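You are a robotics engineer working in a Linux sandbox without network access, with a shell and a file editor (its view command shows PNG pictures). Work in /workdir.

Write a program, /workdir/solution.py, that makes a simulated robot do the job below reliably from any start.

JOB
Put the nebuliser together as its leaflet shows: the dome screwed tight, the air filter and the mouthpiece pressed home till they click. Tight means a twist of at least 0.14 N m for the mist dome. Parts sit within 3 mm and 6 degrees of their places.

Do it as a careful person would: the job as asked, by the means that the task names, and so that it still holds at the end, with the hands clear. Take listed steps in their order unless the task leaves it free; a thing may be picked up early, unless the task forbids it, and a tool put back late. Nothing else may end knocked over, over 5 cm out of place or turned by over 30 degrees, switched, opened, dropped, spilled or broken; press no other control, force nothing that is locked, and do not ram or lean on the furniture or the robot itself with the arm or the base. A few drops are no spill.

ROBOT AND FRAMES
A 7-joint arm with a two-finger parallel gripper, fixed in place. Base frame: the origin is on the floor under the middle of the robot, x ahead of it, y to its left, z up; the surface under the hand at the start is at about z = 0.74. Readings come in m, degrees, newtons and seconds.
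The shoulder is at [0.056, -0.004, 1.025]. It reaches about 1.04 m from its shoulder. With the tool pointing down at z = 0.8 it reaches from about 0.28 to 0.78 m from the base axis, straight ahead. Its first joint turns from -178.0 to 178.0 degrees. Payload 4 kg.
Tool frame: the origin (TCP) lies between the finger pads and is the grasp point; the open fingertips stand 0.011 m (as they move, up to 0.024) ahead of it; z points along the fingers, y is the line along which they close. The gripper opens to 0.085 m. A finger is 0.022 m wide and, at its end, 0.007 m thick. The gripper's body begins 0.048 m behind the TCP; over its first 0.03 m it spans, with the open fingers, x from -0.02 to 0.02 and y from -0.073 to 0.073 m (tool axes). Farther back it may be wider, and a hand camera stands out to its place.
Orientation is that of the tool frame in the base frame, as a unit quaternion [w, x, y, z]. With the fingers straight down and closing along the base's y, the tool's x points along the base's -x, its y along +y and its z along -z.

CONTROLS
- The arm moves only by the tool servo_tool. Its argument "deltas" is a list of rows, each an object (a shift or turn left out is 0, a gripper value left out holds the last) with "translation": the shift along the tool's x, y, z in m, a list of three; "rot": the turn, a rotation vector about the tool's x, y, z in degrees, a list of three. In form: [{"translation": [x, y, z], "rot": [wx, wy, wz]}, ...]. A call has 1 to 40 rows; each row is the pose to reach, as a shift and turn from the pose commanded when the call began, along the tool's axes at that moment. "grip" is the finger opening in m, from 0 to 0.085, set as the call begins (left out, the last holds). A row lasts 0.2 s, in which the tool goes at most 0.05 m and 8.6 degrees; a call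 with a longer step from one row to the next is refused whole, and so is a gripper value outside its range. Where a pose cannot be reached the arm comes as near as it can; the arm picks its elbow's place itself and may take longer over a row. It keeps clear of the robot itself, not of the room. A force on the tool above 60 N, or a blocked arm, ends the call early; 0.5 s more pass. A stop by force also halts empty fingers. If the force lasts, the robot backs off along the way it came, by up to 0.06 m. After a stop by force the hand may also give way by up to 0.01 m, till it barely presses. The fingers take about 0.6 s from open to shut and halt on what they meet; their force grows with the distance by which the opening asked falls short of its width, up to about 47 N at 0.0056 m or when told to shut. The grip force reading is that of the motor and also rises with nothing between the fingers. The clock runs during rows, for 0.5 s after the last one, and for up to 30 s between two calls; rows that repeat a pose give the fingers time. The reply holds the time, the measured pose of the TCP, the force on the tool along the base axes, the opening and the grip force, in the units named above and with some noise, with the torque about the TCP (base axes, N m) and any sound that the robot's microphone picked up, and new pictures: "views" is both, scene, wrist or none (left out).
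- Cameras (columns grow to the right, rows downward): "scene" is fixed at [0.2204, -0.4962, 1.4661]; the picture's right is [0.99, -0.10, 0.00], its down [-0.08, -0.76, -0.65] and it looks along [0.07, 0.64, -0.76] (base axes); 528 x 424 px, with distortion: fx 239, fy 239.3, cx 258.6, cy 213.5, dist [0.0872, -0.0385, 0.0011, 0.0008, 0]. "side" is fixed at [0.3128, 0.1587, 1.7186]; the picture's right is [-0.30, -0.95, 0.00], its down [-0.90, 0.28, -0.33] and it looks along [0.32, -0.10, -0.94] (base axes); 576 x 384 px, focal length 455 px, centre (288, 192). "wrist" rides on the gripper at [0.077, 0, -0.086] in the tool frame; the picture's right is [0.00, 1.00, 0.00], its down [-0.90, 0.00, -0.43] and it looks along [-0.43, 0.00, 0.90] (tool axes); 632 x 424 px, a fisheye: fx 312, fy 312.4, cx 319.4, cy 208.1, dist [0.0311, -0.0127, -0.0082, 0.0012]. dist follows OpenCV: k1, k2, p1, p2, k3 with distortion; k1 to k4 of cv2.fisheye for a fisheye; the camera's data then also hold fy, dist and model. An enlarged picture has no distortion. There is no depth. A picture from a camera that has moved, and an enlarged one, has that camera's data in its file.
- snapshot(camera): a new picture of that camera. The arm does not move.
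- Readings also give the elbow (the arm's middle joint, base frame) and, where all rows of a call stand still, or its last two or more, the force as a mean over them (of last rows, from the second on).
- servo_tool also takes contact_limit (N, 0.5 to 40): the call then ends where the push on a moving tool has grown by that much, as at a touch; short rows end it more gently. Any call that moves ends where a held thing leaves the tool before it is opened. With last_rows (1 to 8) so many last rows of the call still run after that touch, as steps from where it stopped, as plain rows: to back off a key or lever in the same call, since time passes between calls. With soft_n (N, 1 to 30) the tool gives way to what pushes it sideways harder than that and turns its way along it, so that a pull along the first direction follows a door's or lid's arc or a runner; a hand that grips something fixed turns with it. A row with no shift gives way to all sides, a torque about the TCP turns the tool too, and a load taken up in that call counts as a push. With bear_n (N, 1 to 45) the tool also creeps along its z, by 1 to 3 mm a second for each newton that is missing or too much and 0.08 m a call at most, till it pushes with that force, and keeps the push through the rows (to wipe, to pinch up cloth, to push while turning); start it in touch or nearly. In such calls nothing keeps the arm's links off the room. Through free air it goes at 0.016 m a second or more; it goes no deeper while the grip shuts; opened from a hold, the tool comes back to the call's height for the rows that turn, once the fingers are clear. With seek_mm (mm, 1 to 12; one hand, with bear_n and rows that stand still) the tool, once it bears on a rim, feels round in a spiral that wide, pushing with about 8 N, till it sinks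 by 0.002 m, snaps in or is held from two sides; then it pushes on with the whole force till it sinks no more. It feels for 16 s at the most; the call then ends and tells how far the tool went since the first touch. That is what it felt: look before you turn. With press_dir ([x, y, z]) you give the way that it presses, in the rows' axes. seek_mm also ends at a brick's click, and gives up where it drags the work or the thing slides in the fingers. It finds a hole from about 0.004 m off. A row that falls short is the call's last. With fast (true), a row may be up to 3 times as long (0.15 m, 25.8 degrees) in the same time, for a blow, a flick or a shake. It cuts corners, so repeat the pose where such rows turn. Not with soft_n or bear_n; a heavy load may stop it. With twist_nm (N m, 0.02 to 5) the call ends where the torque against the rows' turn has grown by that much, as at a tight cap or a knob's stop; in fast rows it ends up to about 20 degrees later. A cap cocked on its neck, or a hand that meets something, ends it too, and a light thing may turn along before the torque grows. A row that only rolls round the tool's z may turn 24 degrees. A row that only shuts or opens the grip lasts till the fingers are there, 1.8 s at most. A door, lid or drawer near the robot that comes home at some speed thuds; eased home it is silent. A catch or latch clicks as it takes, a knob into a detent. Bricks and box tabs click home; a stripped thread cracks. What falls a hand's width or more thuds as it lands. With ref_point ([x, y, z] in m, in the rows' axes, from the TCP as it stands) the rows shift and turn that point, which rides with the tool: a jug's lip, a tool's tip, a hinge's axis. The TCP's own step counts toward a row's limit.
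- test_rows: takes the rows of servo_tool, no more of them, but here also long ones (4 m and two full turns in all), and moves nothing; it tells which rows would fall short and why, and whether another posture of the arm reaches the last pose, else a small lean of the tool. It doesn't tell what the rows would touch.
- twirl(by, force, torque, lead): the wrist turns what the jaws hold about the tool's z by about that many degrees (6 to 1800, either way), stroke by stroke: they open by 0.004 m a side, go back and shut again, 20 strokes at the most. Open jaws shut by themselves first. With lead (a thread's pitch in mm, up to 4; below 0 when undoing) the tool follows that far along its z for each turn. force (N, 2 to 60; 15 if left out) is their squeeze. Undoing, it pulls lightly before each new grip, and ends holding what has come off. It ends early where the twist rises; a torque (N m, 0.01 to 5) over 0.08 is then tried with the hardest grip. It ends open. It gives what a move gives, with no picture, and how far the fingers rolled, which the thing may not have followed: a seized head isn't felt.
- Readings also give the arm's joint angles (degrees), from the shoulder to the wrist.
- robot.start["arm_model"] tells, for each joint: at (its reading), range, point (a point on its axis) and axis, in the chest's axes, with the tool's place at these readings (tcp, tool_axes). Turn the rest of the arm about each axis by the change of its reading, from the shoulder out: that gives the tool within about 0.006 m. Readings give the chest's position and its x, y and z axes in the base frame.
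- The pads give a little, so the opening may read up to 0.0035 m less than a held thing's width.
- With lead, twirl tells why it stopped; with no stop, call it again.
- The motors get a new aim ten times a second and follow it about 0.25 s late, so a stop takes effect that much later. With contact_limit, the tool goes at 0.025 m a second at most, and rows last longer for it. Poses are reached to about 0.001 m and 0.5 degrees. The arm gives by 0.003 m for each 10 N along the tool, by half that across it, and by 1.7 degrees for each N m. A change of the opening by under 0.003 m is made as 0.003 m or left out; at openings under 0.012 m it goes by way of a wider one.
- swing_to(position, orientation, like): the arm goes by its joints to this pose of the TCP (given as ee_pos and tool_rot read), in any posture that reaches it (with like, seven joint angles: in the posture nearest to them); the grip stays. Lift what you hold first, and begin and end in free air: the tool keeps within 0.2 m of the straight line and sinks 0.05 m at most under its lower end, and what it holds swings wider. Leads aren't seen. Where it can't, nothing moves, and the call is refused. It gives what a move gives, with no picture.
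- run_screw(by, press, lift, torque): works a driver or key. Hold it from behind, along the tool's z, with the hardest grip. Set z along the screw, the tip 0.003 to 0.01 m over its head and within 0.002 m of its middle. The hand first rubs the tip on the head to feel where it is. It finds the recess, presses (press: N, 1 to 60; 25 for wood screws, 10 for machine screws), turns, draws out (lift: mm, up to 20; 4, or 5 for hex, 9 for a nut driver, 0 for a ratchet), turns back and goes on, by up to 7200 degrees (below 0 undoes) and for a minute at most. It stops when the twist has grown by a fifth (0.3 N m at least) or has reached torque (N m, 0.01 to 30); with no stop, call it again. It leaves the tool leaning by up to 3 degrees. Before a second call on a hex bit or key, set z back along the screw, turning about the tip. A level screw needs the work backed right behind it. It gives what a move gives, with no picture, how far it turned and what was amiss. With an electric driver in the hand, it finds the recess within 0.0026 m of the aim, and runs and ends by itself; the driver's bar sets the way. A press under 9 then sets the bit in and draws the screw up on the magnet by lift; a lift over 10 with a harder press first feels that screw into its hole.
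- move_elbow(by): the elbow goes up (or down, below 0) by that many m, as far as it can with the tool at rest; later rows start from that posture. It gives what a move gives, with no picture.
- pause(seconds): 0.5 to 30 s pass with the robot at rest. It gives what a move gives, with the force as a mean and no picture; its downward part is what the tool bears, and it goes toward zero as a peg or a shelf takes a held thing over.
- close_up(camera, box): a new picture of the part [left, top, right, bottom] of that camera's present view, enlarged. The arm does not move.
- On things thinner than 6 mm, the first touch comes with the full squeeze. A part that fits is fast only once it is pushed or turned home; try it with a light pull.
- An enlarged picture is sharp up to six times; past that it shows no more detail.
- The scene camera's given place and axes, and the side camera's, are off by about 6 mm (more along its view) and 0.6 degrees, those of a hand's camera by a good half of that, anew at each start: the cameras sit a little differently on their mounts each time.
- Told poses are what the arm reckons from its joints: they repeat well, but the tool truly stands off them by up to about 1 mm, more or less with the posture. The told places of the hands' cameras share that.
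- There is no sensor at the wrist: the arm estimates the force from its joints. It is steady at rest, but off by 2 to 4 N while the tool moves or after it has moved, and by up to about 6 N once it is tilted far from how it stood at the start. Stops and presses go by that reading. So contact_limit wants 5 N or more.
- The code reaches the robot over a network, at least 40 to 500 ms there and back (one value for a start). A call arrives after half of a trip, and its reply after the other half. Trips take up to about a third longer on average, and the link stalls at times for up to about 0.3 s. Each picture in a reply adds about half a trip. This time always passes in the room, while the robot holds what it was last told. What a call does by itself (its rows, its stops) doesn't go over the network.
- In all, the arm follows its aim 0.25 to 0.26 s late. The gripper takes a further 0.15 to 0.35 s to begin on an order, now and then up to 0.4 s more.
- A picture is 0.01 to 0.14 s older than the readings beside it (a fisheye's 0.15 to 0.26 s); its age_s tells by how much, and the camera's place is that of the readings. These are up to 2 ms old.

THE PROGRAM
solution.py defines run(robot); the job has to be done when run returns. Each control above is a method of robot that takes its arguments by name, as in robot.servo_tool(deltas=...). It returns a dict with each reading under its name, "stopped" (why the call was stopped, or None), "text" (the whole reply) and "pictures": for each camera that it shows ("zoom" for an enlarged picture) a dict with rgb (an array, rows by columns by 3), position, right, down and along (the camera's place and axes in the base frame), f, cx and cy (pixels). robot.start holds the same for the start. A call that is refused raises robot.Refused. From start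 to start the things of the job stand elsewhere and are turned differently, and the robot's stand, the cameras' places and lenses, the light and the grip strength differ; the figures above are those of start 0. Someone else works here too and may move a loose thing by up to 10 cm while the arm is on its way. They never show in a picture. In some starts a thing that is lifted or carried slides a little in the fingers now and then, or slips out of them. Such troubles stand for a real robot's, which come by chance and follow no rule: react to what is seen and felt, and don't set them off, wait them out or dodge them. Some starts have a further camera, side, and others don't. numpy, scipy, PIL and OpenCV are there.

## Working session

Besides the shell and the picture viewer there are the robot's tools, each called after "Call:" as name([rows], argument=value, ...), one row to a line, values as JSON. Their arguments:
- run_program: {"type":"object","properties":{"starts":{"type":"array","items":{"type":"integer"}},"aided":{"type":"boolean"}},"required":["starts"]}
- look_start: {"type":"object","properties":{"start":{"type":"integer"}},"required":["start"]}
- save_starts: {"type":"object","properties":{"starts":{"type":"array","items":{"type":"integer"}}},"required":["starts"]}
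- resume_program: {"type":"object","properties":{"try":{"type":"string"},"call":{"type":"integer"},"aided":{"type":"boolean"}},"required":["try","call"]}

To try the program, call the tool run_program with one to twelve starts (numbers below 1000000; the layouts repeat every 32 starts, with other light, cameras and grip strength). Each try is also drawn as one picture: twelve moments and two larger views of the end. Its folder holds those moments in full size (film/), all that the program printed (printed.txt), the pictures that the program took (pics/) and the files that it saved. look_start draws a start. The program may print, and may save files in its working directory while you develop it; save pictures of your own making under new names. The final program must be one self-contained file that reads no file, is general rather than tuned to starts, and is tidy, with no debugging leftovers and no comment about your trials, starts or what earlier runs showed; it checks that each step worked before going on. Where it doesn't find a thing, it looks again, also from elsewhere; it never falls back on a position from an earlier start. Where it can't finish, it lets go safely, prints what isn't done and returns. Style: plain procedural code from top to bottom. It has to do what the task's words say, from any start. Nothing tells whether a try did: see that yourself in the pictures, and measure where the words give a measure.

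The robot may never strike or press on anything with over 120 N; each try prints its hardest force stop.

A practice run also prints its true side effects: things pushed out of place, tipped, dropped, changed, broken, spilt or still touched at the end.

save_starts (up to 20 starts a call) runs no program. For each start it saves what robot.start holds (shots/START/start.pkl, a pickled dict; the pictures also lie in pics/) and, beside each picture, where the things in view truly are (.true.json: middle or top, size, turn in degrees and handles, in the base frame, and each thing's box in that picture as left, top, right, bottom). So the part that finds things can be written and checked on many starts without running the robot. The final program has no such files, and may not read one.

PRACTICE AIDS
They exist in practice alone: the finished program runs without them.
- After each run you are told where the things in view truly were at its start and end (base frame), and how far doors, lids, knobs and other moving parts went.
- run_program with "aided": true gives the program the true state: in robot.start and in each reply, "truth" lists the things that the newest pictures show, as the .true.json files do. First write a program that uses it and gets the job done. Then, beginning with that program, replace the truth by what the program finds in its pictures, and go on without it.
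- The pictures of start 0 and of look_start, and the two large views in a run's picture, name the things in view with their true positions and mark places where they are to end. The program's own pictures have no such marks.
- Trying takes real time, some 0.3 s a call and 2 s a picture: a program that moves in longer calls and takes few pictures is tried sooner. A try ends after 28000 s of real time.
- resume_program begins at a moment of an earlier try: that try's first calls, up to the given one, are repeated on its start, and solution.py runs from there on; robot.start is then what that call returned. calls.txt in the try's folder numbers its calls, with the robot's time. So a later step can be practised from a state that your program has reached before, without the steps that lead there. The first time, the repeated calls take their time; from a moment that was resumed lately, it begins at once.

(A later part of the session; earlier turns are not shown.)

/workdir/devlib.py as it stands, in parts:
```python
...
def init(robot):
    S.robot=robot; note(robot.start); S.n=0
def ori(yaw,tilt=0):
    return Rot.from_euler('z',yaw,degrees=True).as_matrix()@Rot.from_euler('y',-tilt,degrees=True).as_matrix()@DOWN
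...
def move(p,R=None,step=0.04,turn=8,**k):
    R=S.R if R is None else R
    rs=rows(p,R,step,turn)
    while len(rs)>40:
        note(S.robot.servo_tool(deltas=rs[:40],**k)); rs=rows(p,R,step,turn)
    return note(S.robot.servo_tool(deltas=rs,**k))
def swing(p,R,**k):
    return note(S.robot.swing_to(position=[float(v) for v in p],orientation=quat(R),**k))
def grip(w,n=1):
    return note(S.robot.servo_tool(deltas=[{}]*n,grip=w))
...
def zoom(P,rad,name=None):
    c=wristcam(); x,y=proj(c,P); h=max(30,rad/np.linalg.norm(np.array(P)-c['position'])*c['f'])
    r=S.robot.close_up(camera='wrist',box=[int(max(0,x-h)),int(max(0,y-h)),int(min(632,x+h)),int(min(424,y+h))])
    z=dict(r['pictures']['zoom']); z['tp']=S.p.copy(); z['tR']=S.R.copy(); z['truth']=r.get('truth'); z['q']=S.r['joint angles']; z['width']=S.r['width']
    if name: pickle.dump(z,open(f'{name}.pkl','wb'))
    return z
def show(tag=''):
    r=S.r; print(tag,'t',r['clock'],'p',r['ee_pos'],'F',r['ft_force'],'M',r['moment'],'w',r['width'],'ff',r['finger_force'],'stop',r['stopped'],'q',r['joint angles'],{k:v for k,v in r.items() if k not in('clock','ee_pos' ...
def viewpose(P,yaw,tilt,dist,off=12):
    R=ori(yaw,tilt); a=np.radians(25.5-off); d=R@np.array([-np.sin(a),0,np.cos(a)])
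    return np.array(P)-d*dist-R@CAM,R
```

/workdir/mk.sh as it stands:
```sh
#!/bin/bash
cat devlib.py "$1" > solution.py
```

View /workdir/tmp/m.png

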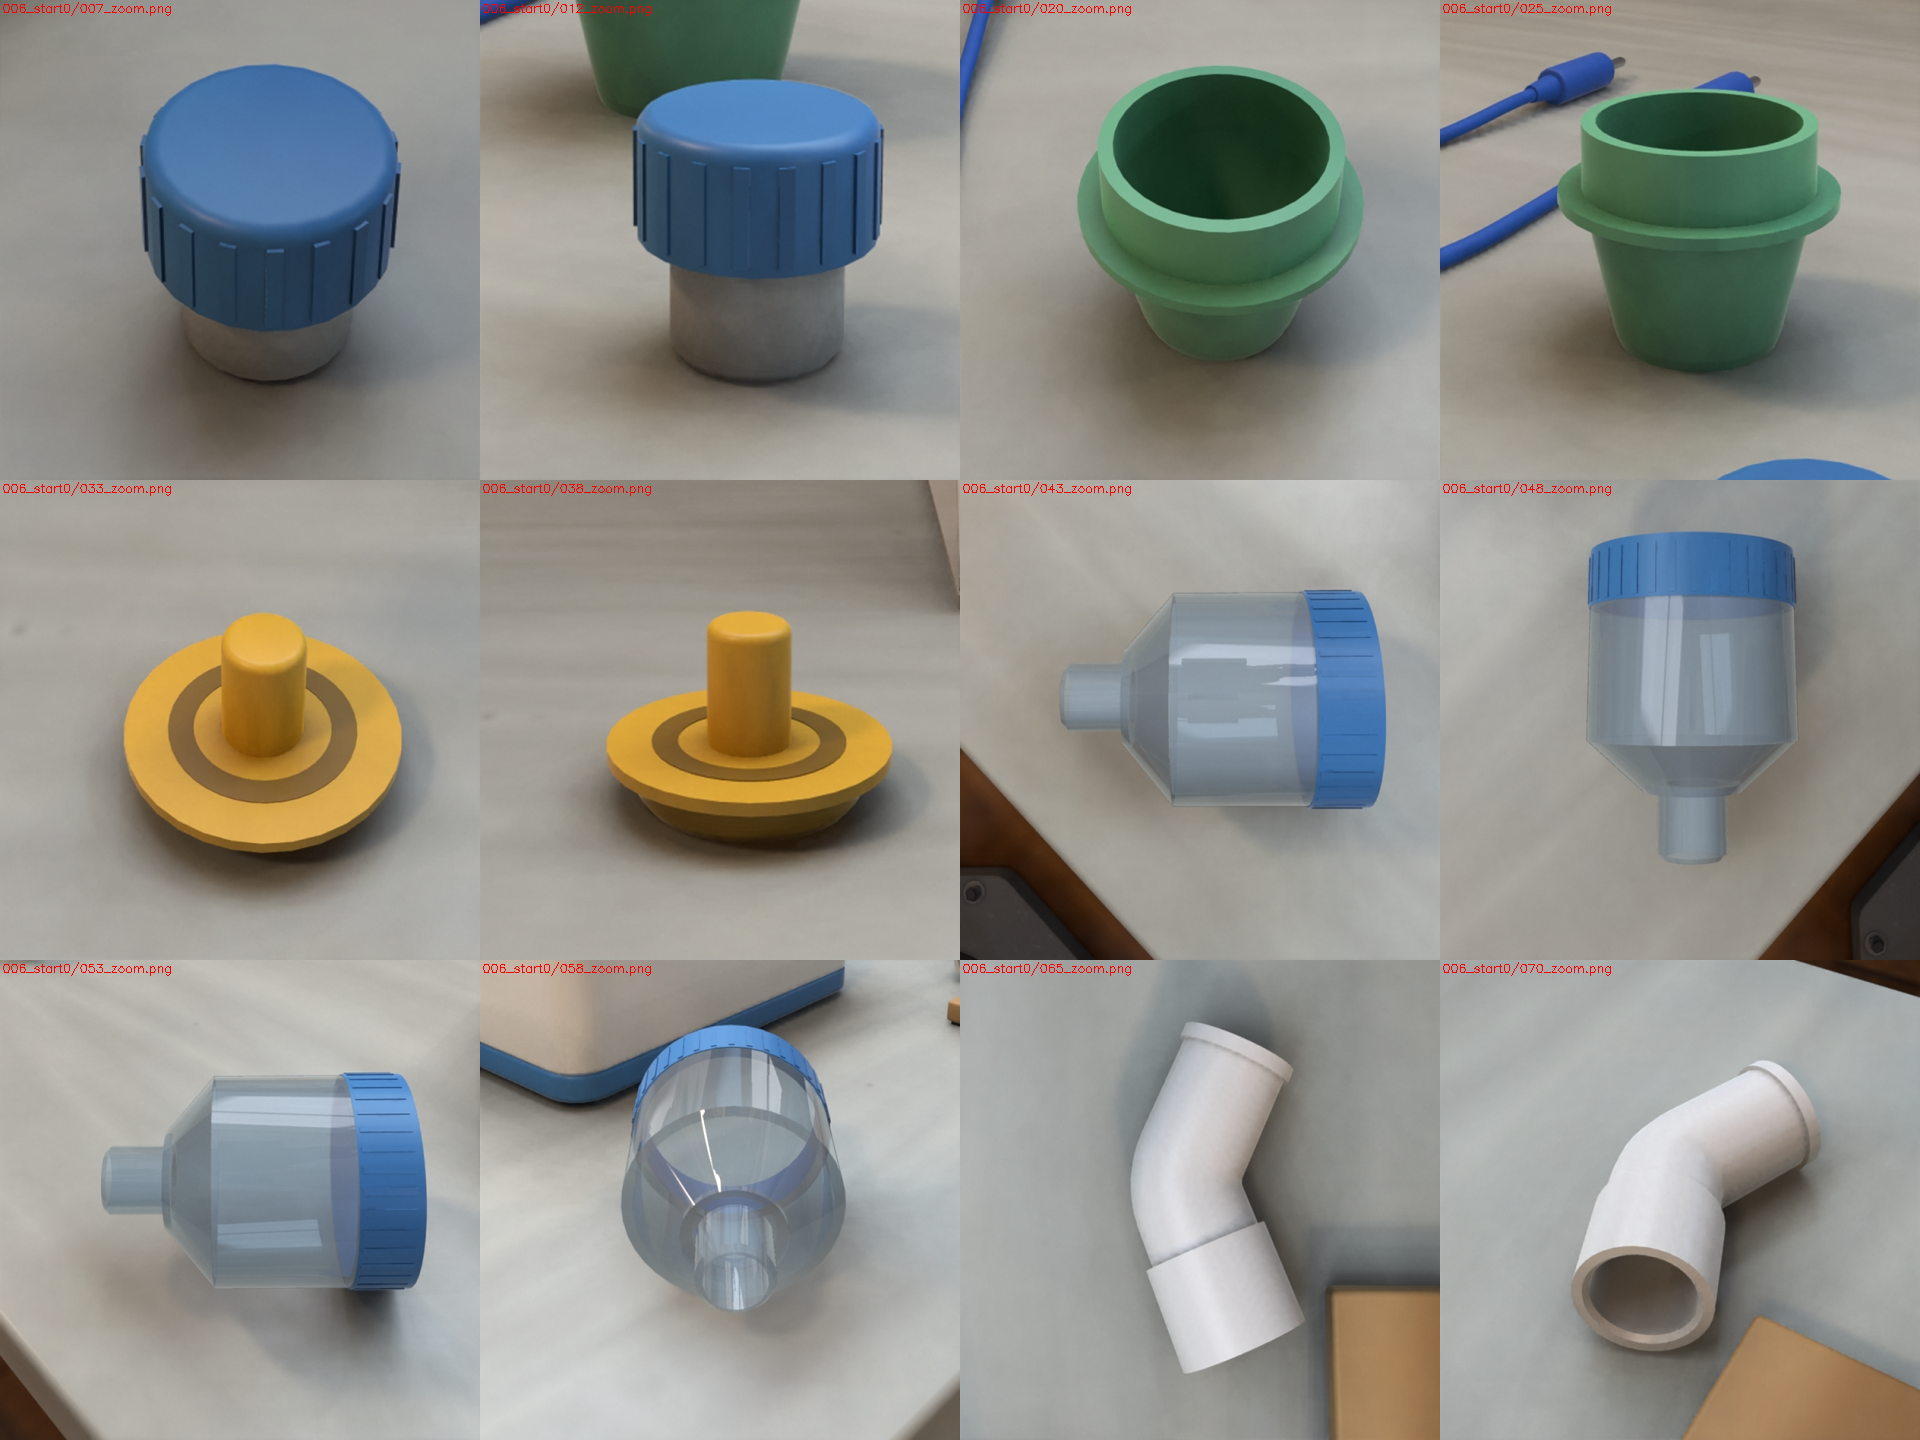

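View /workdir/tmp/m2.png

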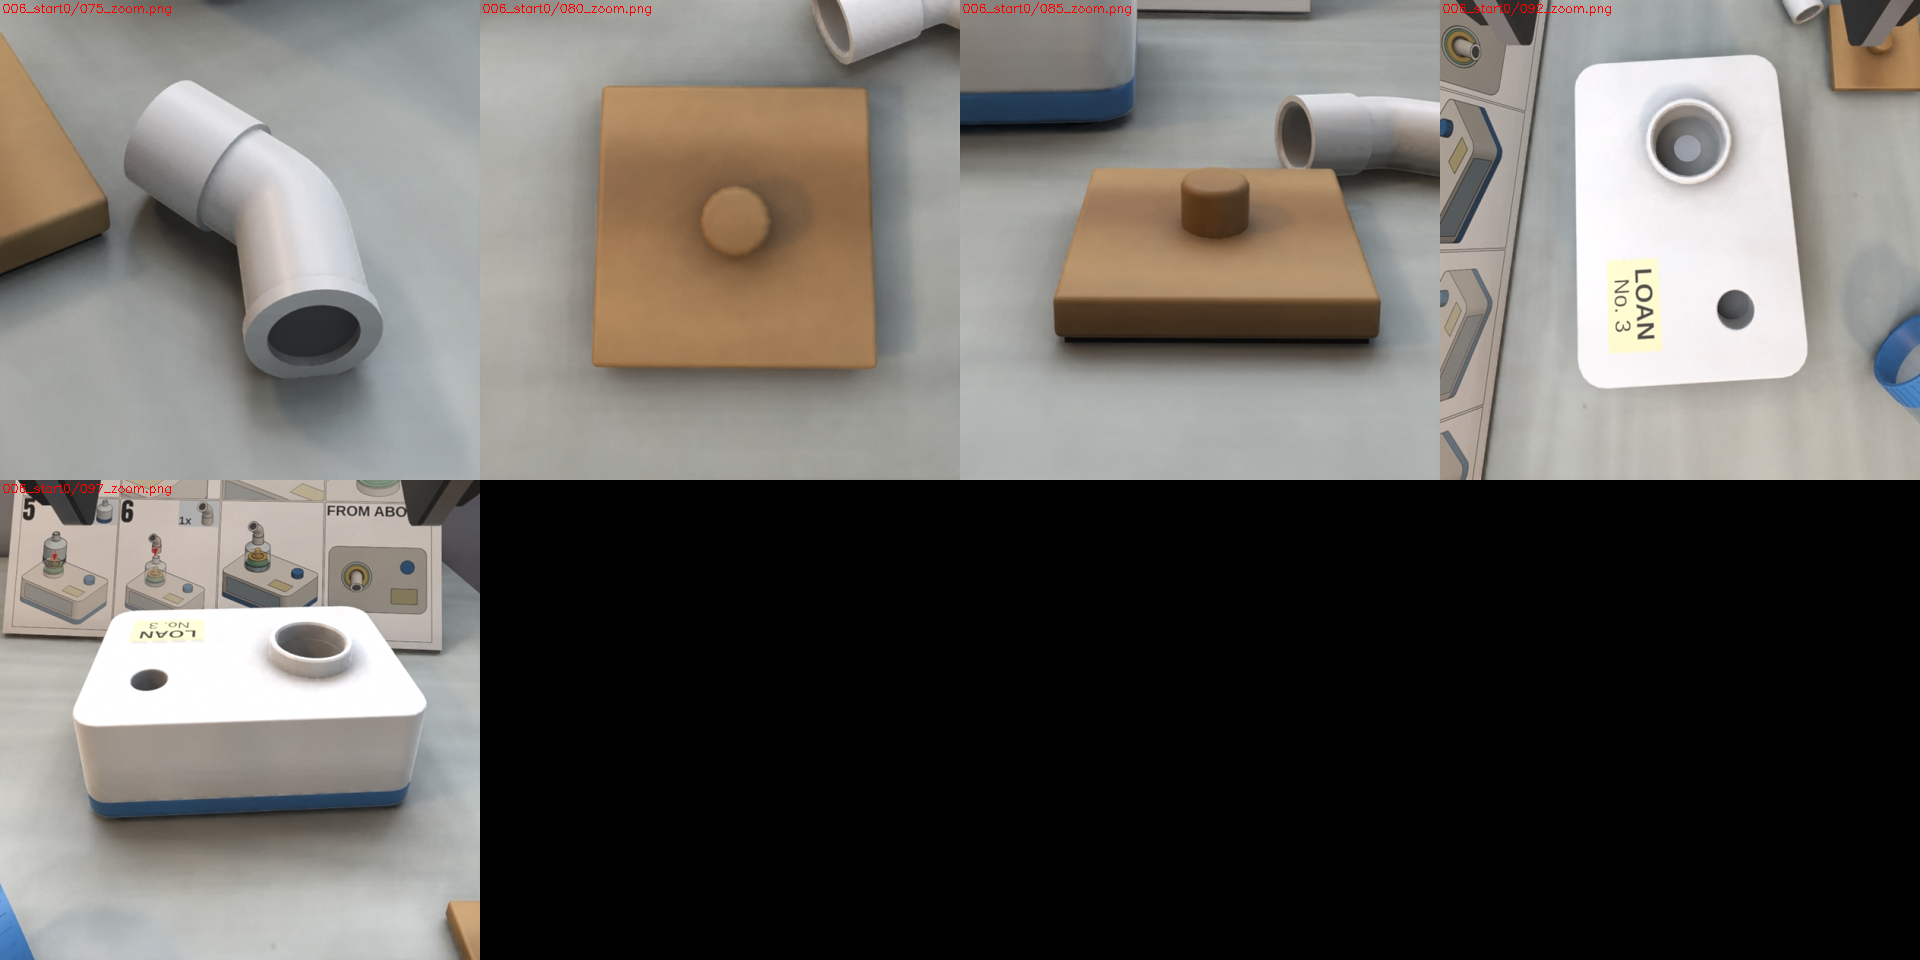

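```bash
cd /workdir
cat > tmp/geo.py <<'E'
import numpy as np, cv2, pickle, glob, sys
from scipy.spatial.transform import Rotation as Rot
from scipy.optimize import least_squares
from scipy.ndimage import map_coordinates
def frame(axis):
    z=np.array(axis,float); z/=np.linalg.norm(z); x=np.array([1.,0,0]); x-=z*(x@z); x/=np.linalg.norm(x); return np.c_[x,np.cross(z,x),z]
def lathe(prof,o=(0,0,0),axis=(0,0,1),rings=None,solid=True):
    p=np.array(prof,float)/1000
    return dict(p=p,o=np.array(o)/1000,F=frame(axis),rings=range(len(p)) if rings is None else rings,solid=solid)
def hidden(model,P,C):
    hid=np.zeros(len(P),bool)
    for L in model:
        if 'p' not in L or not L['solid']: continue
        a=(P-L['o'])@L['F']; d=(C-L['o'])@L['F']-a; d/=np.linalg.norm(d,axis=1)[:,None]
        for (r0,z0),(r1,z1) in zip(L['p'][:-1],L['p'][1:]):
            if abs(z1-z0)<1e-6:
                t=(z0-a[:,2])/(d[:,2]+1e-12); r=np.hypot(*(a+d*t[:,None])[:,:2].T)
                hid|=(t>1e-3)&(r>min(r0,r1))&(r<max(r0,r1)); continue
            k=(r1-r0)/(z1-z0); e=r0+k*(a[:,2]-z0); g=k*d[:,2]
            A=d[:,0]**2+d[:,1]**2-g*g; B=a[:,0]*d[:,0]+a[:,1]*d[:,1]-e*g; Cc=a[:,0]**2+a[:,1]**2-e*e
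            q=B*B-A*Cc; s=np.sqrt(np.maximum(q,0))
            for t in ((-B+s)/(A+1e-12),(-B-s)/(A+1e-12)):
                z=a[:,2]+t*d[:,2]; hid|=(q>0)&(t>1e-3)&(z>min(z0,z1))&(z<max(z0,z1))
    return hid
def samples(model,C,step=0.0015):
    S=[]
    for i,L in enumerate(model):
        if 'line' in L:
            for j in range(len(L['line'])-1): S+= [(i,j,u,0,2) for u in np.linspace(.1,.9,L.get('n',3))]
            continue
        c=(C-L['o'])@L['F']
        for j in L['rings']:
            r=L['p'][j,0]
            if r>0: S+=[(i,j,0,a,0) for a in np.linspace(0,2*np.pi,int(2*np.pi*r/step),endpoint=False)]
        for j,((r0,z0),(r1,z1)) in enumerate(zip(L['p'][:-1],L['p'][1:])):
            if z1-z0<1e-3: continue
            q=(r0+(r1-r0)/(z1-z0)*(c[2]-z0))/np.hypot(c[0],c[1])
            if abs(q)<1:
                n=int(np.ceil((z1-z0)/step))
                for s in (1,-1): S+=[(i,j,(u+.5)/n,np.arctan2(c[1],c[0])+s*np.arccos(q),1) for u in range(n)]
    S=np.array(S); P,T=points(model,S)
    return S[~hidden(model,P,C)]
def points(model,S):
    P=np.zeros((len(S),3)); T=P.copy()
    for i,L in enumerate(model):
        m=S[:,0]==i; j=S[m,1].astype(int); u=S[m,2]; a=S[m,3]
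        if 'line' in L:
            T[m]=L['line'][j+1]-L['line'][j]; P[m]=L['line'][j]+T[m]*u[:,None]; continue
        d=L['p'][np.minimum(j+1,len(L['p'])-1)]-L['p'][j]; rz=L['p'][j]+d*u[:,None]
        P[m]=np.c_[rz[:,0]*np.cos(a),rz[:,0]*np.sin(a),rz[:,1]]@L['F'].T+L['o']
        T[m]=np.where((S[m,4]==0)[:,None],np.c_[-np.sin(a),np.cos(a),0*a],np.c_[d[:,0]*np.cos(a),d[:,0]*np.sin(a),d[:,1]])@L['F'].T
    return P,T/np.linalg.norm(T,axis=1)[:,None]
def cam(v,d):
    R=np.c_[v['right'],v['down'],v['along']]; R=Rot.from_matrix(R).as_matrix()
    return v['position']+R@d[:3], R@Rot.from_rotvec(d[3:]).as_matrix()
def proj(v,d,P):
    c,R=cam(v,d); q=(P-c)@R; return q[:,:2]/q[:,2:]*v['f']+[v['cx'],v['cy']]
def prep(v):
    g=cv2.GaussianBlur(np.sqrt(v['rgb'].astype(np.float32)*255),(0,0),1.0)
    v['gx']=cv2.Sobel(g,cv2.CV_32F,1,0,scale=1/8); v['gy']=cv2.Sobel(g,cv2.CV_32F,0,1,scale=1/8)
def search(v,uv,n,rng):
    s=np.arange(-int(rng)-1,int(rng)+1.01,0.5); X=(uv[:,None]+n[:,None]*s[None,:,None]).astype(np.float32)
    gx=cv2.remap(v['gx'],X[...,0],X[...,1],cv2.INTER_LINEAR); gy=cv2.remap(v['gy'],X[...,0],X[...,1],cv2.INTER_LINEAR)
    gn=np.linalg.norm(gx*n[:,0,None,None]+gy*n[:,1,None,None],axis=2); gt=np.linalg.norm(gx*n[:,1,None,None]-gy*n[:,0,None,None],axis=2)
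    pk=np.zeros(gn.shape,bool); pk[:,1:-1]=(gn[:,1:-1]>=gn[:,:-2])&(gn[:,1:-1]>gn[:,2:])
    sc=np.where(pk&(gn>2.5*gt)&(gn>1.0),gn/(gn+4)*np.exp(-.5*(s/rng)**2*2),0); k=sc.argmax(1); r=np.arange(len(k))
    kk=np.clip(k,1,len(s)-2); a,b,c=gn[r,kk-1],gn[r,kk],gn[r,kk+1]
    return s[k]+0.25*(a-c)/np.minimum(a-2*b+c,-1e-6)*(sc[r,k]>0), np.where(sc[r,k]>0,b/(b+4),0)
def rrect(a,b,r,z,n=5):
    out=[]
    for k,(sx,sy) in enumerate([(1,1),(-1,1),(-1,-1),(1,-1)]):
        t=np.radians(np.linspace(0,90,n)+90*k); arc=np.c_[sx*(a-r)+r*np.cos(t),sy*(b-r)+r*np.sin(t),z+0*t]
        if out: out+=list(np.linspace(out[-1],arc[0],12)[1:-1])
        out+=list(arc)
    out+=list(np.linspace(out[-1],out[0],12)[1:])
    return dict(line=np.array(out)/1000,n=2)
def mouth(g):
    a=np.radians(g['ang']); n=4; parts=[lathe([(g['ri'],g['h']-3),(g['ri'],0),(g['r'],0),(g['r'],g['h']),(g['rt'],g['h']),(g['rt'],g['h']+g['s'])],rings=[1,2,3])]
    c=np.array([0,0,g['h']+g['s']]); pt=lambda t:c+g['rb']*np.array([0,-(1-np.cos(t)),np.sin(t)])
    for i in range(n):
        p0,p1=pt(a*i/n),pt(a*(i+1)/n); parts.append(lathe([(g['rt'],0),(g['rt'],np.linalg.norm(p1-p0))],p0,p1-p0,rings=[]))
    L=g['L']; parts.append(lathe([(g['rt'],0),(g['rt'],L-g['lip']),(g['rl'],L-g['lip']),(g['rl'],L),(g['rm'],L),(0,L)],pt(a),[0,-np.sin(a),np.cos(a)],rings=[3,4]))
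    return parts
B={
'ter':(lambda g:[lathe([(0,0),(g['rp'],0.5),(g['rp'],g['h1']),(g['r'],g['h1']),(g['r'],g['h']-1.5),(g['r']-.5,g['h']-.4),(0,g['h'])],rings=[1,3,5])],dict(rp=9.2,h1=14,r=13.3,h=28)),
'cup':(lambda g:[lathe([(0,0),(g['r0'],0),(g['r1'],g['h1']),(g['rf'],g['h1']),(g['rf'],g['h2']),(g['r'],g['h2']),(g['r'],g['h']),(g['ri'],g['h']),(g['ri']-5,5)],rings=[1,3,4,6,7])],dict(r0=14.5,r1=19.5,h1=26,rf=25,h2=28,r=21,h=40,ri=18.5)),
'fle':(lambda g:[lathe([(0,0),(g['r0'],0),(g['r1'],g['h1']),(g['r'],g['h1']),(g['r'],g['h2']),(g['a'],g['h2']),(g['b'],g['h2']),(g['rs'],g['h2']),(g['rs'],g['h']-1.5),(g['rs']-.6,g['h']-.4),(0,g['h'])],rings=[1,3,4,5,6,9])],dict(r0=14,r1=18,h1=7,r=22,h2=9,a=15,b=11,rs=6.3,h=28)),
'ome':(lambda g:[lathe([(g['r'],0),(g['r'],g['h1']),(g['rb'],g['h1']),(g['rb'],g['h2']),(g['r3'],g['h3']),(g['rs'],g['h3']),(g['rs'],g['h']-1),(0,g['h'])],rings=[0,1,3,4,6])],dict(r=29.3,h1=16,rb=28.5,h2=53,r3=12.5,h3=65,rs=9,h=82)),
'ece':(mouth,dict(ri=10,r=13,h=22,rt=11,s=4,rb=16,ang=50,L=24,lip=3,rl=12.5,rm=8)),
'peg':(lambda g:[lathe([(g['r'],g['h1']),(g['r'],g['h']-1),(g['r']-.5,g['h']-.3),(0,g['h'])],rings=[0,2]),rrect(g['a'],g['a'],1,g['h1'],2)],dict(r=8.5,h1=12,h=24,a=35)),
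'ser':(lambda g:[rrect(g['a'],g['b'],g['c'],g['h']),lathe([(g['r'],g['h']),(g['r'],g['H']),(g['ri'],g['H']),(g['ri'],g['h']-10)],(g['cx'],g['cy'],0),rings=[1,2]),lathe([(g['rh'],g['h'])],(g['hx'],g['hy'],0)),dict(line=np.array([[g['x0'],g['y0'],g['h']],[g['x1'],g['y0'],g['h']],[g['x1'],g['y1'],g['h']],[g['x0'],g['y1'],g['h']],[g['x0'],g['y0'],g['h']]])/1000,n=15)],dict(a=95,b=65,c=18,h=70,H=82,r=24,ri=20.5,cx=-45,cy=0,rh=10,hx=55,hy=27,x0=25,x1=75,y0=-47,y1=-17)),
}
def pose(x): return Rot.from_rotvec(x[3:]).as_matrix(),x[:3]
def draw(v,d,model,x):
    R,t=pose(x); S=samples(model,(cam(v,d)[0]-t)@R); P,_=points(model,S); im=v['rgb'][...,::-1].copy()
    for u in proj(v,d,P@R.T+t): cv2.circle(im,(int(u[0]*16),int(u[1]*16)),16,(0,0,255),-1,cv2.LINE_AA,4)
    return im
def fit(objs,d,rngs,dims=True,fitcam=True):
    for rng in rngs:
        obs=[]
        for o in objs:
            m=B[o['k']][0](G[o['k']]); R,t=pose(o['x'])
            for v in o['views']:
                c=cam(v,d)[0]; S=samples(m,(c-t)@R); P,T=points(m,S); P=P@R.T+t; uv=proj(v,d,P); tt=proj(v,d,P+1e-4*T@R.T)-uv; n=tt[:,::-1]*[1,-1]/np.linalg.norm(tt,axis=1)[:,None]
                sc=v['f']/((t-c)@v['along'])/1000
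                s,w=search(v,uv,n,max(1.5,rng*sc)); k=w>0
                obs.append((o,v,S[k],(uv+n*s[:,None])[k],n[k],w[k]/sc))
        keys=[(k,n) for k in sorted({o['k'] for o in objs}) for n in G[k]] if dims else []
        x0=np.r_[d,np.concatenate([o['x'] for o in objs]),[G[k][n] for k,n in keys]]
        def unpack(x):
            for i,o in enumerate(objs): o['x']=x[6+6*i:12+6*i]
            for (k,n),val in zip(keys,x[6+6*len(objs):]): G[k][n]=val
        def res(x):
            unpack(x); ms={k:B[k][0](G[k]) for k in {o['k'] for o in objs}}; out=[]
            for o,v,S,uv,n,w in obs:
                R,t=pose(o['x']); e=((proj(v,x[:6],points(ms[o['k']],S)[0]@R.T+t)-uv)*n).sum(1)*w
                c=rng/3; out.append(np.sign(e)*c*np.sqrt(np.log1p((e/c)**2)))
            out.append((x[:6]-d)*(10 if fitcam else 1e5))
            for o in objs:
                R,t=pose(o['x'])
                if o['k'] not in('ome','ece'): out.append(np.r_[R[2,:2]*1e3,(t[2]-.74)*1e4])
            out.append((x[6:6+6*len(objs)]-x0[6:6+6*len(objs)])*1.0); out.append((x[6+6*len(objs):]-x0[6+6*len(objs):])*0.2)
            return np.concatenate(out)
        x=x0.copy()
        for it in range(3):
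            r=res(x); J=np.stack([(res(x+1e-6*e)-r)/1e-6 for e in np.eye(len(x))],1); x=x-np.linalg.lstsq(J,r,rcond=None)[0]
        r=res(x); d=x[:6]; print(rng,np.sqrt((r**2).mean()).round(3),(d[:3]*1000).round(2),np.degrees(d[3:]).round(3))
    return d
G={k:dict(v[1]) for k,v in B.items()}
E
cat > tmp/geo1.py <<'E'
from geo import *
def up(x,y,yaw=0): return np.r_[x,y,.74,0,0,np.radians(yaw)]
def ly(c,ax,off,R=None):
    R=Rot.from_euler('z',ax,degrees=True)*Rot.from_euler('y',90,degrees=True) if R is None else R
    return np.r_[np.array(c)-R.apply(off),R.as_rotvec()]
X={'ter':up(.6,.28),'cup':up(.678,.336),'fle':up(.766,.23),'peg':up(.565,-.18),'ser':up(.716,-.053,94),'ome':ly([.542,.062,.769],134,[0,0,.041]),
   'ece':ly([.623,-.236,.752],-23,[0,-.008,.0305])}
objs=[]
for k in X:
    vs=[pickle.load(open(f,'rb')) for f in sorted(glob.glob(f'../runs/006_start0/{k}*.pkl'))]
    for v in vs: prep(v)
    objs.append(dict(k=k,x=X[k],views=vs))
d=np.zeros(6)
d=fit([o for o in objs if o['k'] in('ter','cup','fle','peg')],d,[4,3,2,1.5],dims=False)
for o in objs[4:]: fit([o],d,[4,3,2],dims=False,fitcam=False)
d=fit(objs,d,[3,2,1.5,1,1,.7])
for k in G: print(k,{n:round(float(x),2) for n,x in G[k].items()})
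for o in objs: print(o['k'],o['x'][:3].round(4),pose(o['x'])[0][:,2].round(3),pose(o['x'])[0][:,0].round(3))
ims=[cv2.resize(draw(v,d,B[o['k']][0](G[o['k']]),o['x']),(400,400),interpolation=cv2.INTER_AREA) for o in objs for v in o['views']]
ims+=[0*ims[0]]*(20-len(ims))
cv2.imwrite('m.png',np.vstack([np.hstack(ims[i*5:i*5+5]) for i in range(4)]))
pickle.dump((G,d,[(o['k'],o['x']) for o in objs]),open('geo.pkl','wb'))
E
cd tmp; time python3 geo1.py
```

```text
4 0.914 [ 2.    2.23 -4.52] [ 0.075 -0.441  0.509]
3 0.572 [ 3.01  1.76 -5.89] [-0.146 -0.759  0.685]
2 0.365 [-0.62  1.3  -5.95] [-0.256  0.138 -0.094]
1.5 0.249 [-2.    0.92 -6.09] [-0.353  0.558 -0.32 ]
4 0.967 [-1.99  0.92 -6.09] [-0.353  0.558 -0.32 ]
3 0.773 [-1.99  0.92 -6.09] [-0.353  0.558 -0.32 ]
2 0.511 [-1.99  0.92 -6.09] [-0.353  0.558 -0.32 ]
4 1.591 [-1.99  0.92 -6.09] [-0.353  0.558 -0.32 ]
3 0.63 [-1.99  0.92 -6.09] [-0.353  0.558 -0.32 ]
2 0.418 [-1.99  0.92 -6.09] [-0.353  0.558 -0.32 ]
4 0.678 [-1.99  0.92 -6.09] [-0.353  0.558 -0.32 ]
3 0.487 [-1.99  0.92 -6.09] [-0.353  0.558 -0.32 ]
2 0.336 [-1.99  0.92 -6.09] [-0.353  0.558 -0.32 ]
3 0.537 [-1.18  1.69 -6.4 ] [-0.313  0.431  0.098]
2 0.351 [-0.17  1.62 -4.58] [-0.297  0.403 -0.07 ]
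1.5 0.292 [ 0.4   2.2  -4.68] [-0.194  0.433 -0.181]
1 0.198 [ 0.73  2.25 -3.38] [-0.081  0.434 -0.147]
1 0.192 [ 1.14  1.72 -1.99] [-0.099  0.365 -0.086]
0.7 0.143 [ 1.26  1.46 -0.83] [-0.083  0.356 -0.076]
ter {'rp': 8.9, 'h1': 15.06, 'r': 13.07, 'h': 28.83}
cup {'r0': 14.25, 'r1': 20.58, 'h1': 26.18, 'rf': 25.45, 'h2': 28.07, 'r': 20.62, 'h': 39.63, 'ri': 18.02}
fle {'r0': 11.53, 'r1': 16.95, 'h1': 7.37, 'r': 18.29, 'h2': 9.91, 'a': 14.05, 'b': 11.46, 'rs': 7.4, 'h': 29.14}
ome {'r': 28.39, 'h1': 15.59, 'rb': 28.2, 'h2': 50.55, 'r3': 11.09, 'h3': 64.6, 'rs': 8.61, 'h': 82.12}
ece {'ri': 12.34, 'r': 12.35, 'h': 19.56, 'rt': 10.54, 's': 7.74, 'rb': 12.43, 'ang': 48.21, 'L': 20.84, 'lip': 2.75, 'rl': 12.68, 'rm': 8.13}
peg {'r': 8.25, 'h1': 12.48, 'h': 24.48, 'a': 34.05}
ser {'a': 93.02, 'b': 63.59, 'c': 15.76, 'h': 71.21, 'H': 80.17, 'r': 22.39, 'ri': 22.32, 'cx': -41.0, 'cy': -0.47, 'rh': 10.37, 'hx': 57.0, 'hy': 25.47, 'x0': 26.61, 'x1': 75.8, 'y0': -46.26, 'y1': -16.74}
ter [0.5992 0.2782 0.74  ] [0. 0. 1.] [ 0.829 -0.559 -0.   ]
cup [0.6783 0.335  0.74  ] [-0.  0.  1.] [ 0.84  -0.542  0.   ]
fle [0.7646 0.2314 0.74  ] [-0. -0.  1.] [ 0.975 -0.224  0.   ]
peg [ 0.5654 -0.1814  0.74  ] [0. 0. 1.] [ 1.    -0.002 -0.   ]
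ser [ 0.7146 -0.0547  0.74  ] [-0.  0.  1.] [-0.061  0.998 -0.   ]
ome [0.572  0.0329 0.7722] [-0.7    0.713 -0.038] [-0.235 -0.28  -0.931]
ece [ 0.602  -0.2191  0.7492] [ 0.888 -0.447  0.104] [ 0.23   0.238 -0.944]
real	0m16.081s
user	0m18.906s
sys	0m0.308s
```

View /workdir/tmp/m.png

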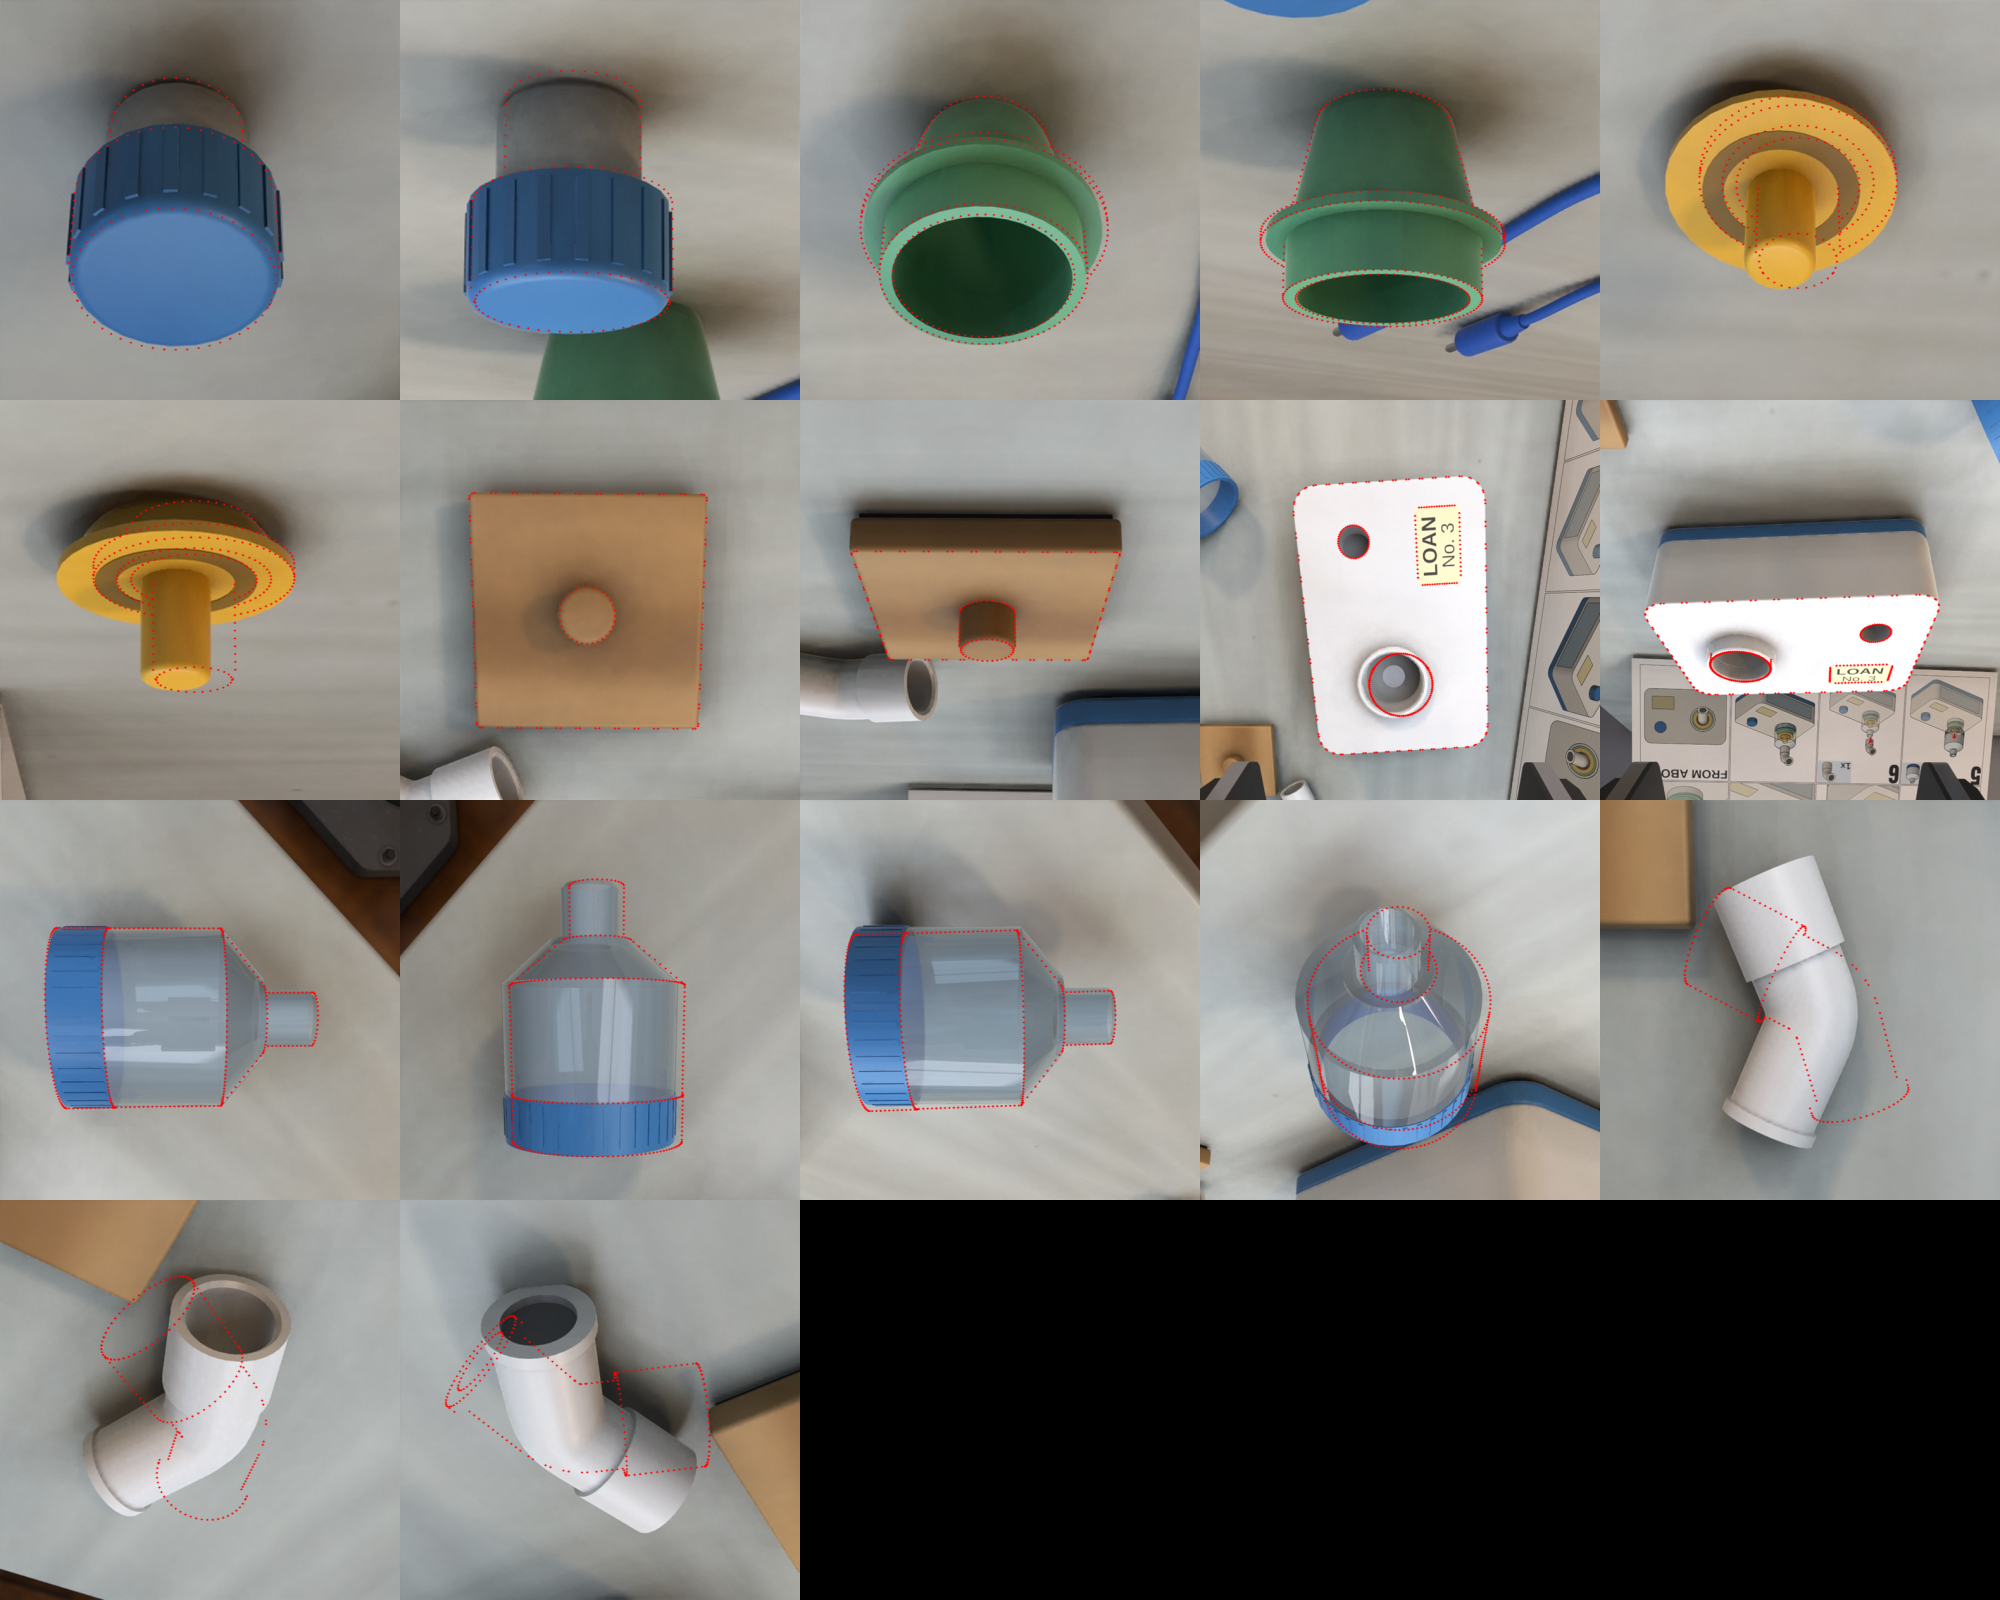

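```bash
cd /workdir; cat > exp/e2.py <<'E'
def box(b,name):
    r=S.robot.close_up(camera='wrist',box=b)
    z=dict(r['pictures']['zoom']); z['tp']=S.p.copy(); z['tR']=S.R.copy(); z['q']=S.r['joint angles']; z['width']=S.r['width']
    pickle.dump(z,open(f'{name}.pkl','wb'))
def run(robot):
    init(robot)
    T={t['name']:np.array(t['centre']) for t in robot.start['truth']}
    box([0,0,632,424],'full')
    swing([0.52,0.12,0.9],ori(0,0))
    box([130,220,260,390],'L');box([380,220,510,390],'R'); box([130,150,510,424],'both')
    grip(0.0); show(); box([250,200,390,340],'shut')
    grip(0.04); show(); box([220,180,420,380],'half')
    grip(0.085); show(); box([130,150,510,424],'both2')
    N=T['nebuliser']+[0,0,0.03]
    for i,(yaw,tilt,dist) in enumerate([(0,0,.25),(90,0,.25),(-90,0,.25),(170,0,.25),(0,35,.25),(50,30,.2),(-50,30,.2),(0,10,.18)]):
        p,R=viewpose(N,yaw,tilt,dist)
        try:
            move(S.p*[1,1,0]+[0,0,1.0]); swing(p*[1,1,0]+[0,0,max(p[2],.98)],R); move(p,R)
        except robot.Refused as e:
            print(i,e); continue
        zoom(N,.12,f'ser{i}')
E
./mk.sh exp/e2.py
```

```text
(no output)
```

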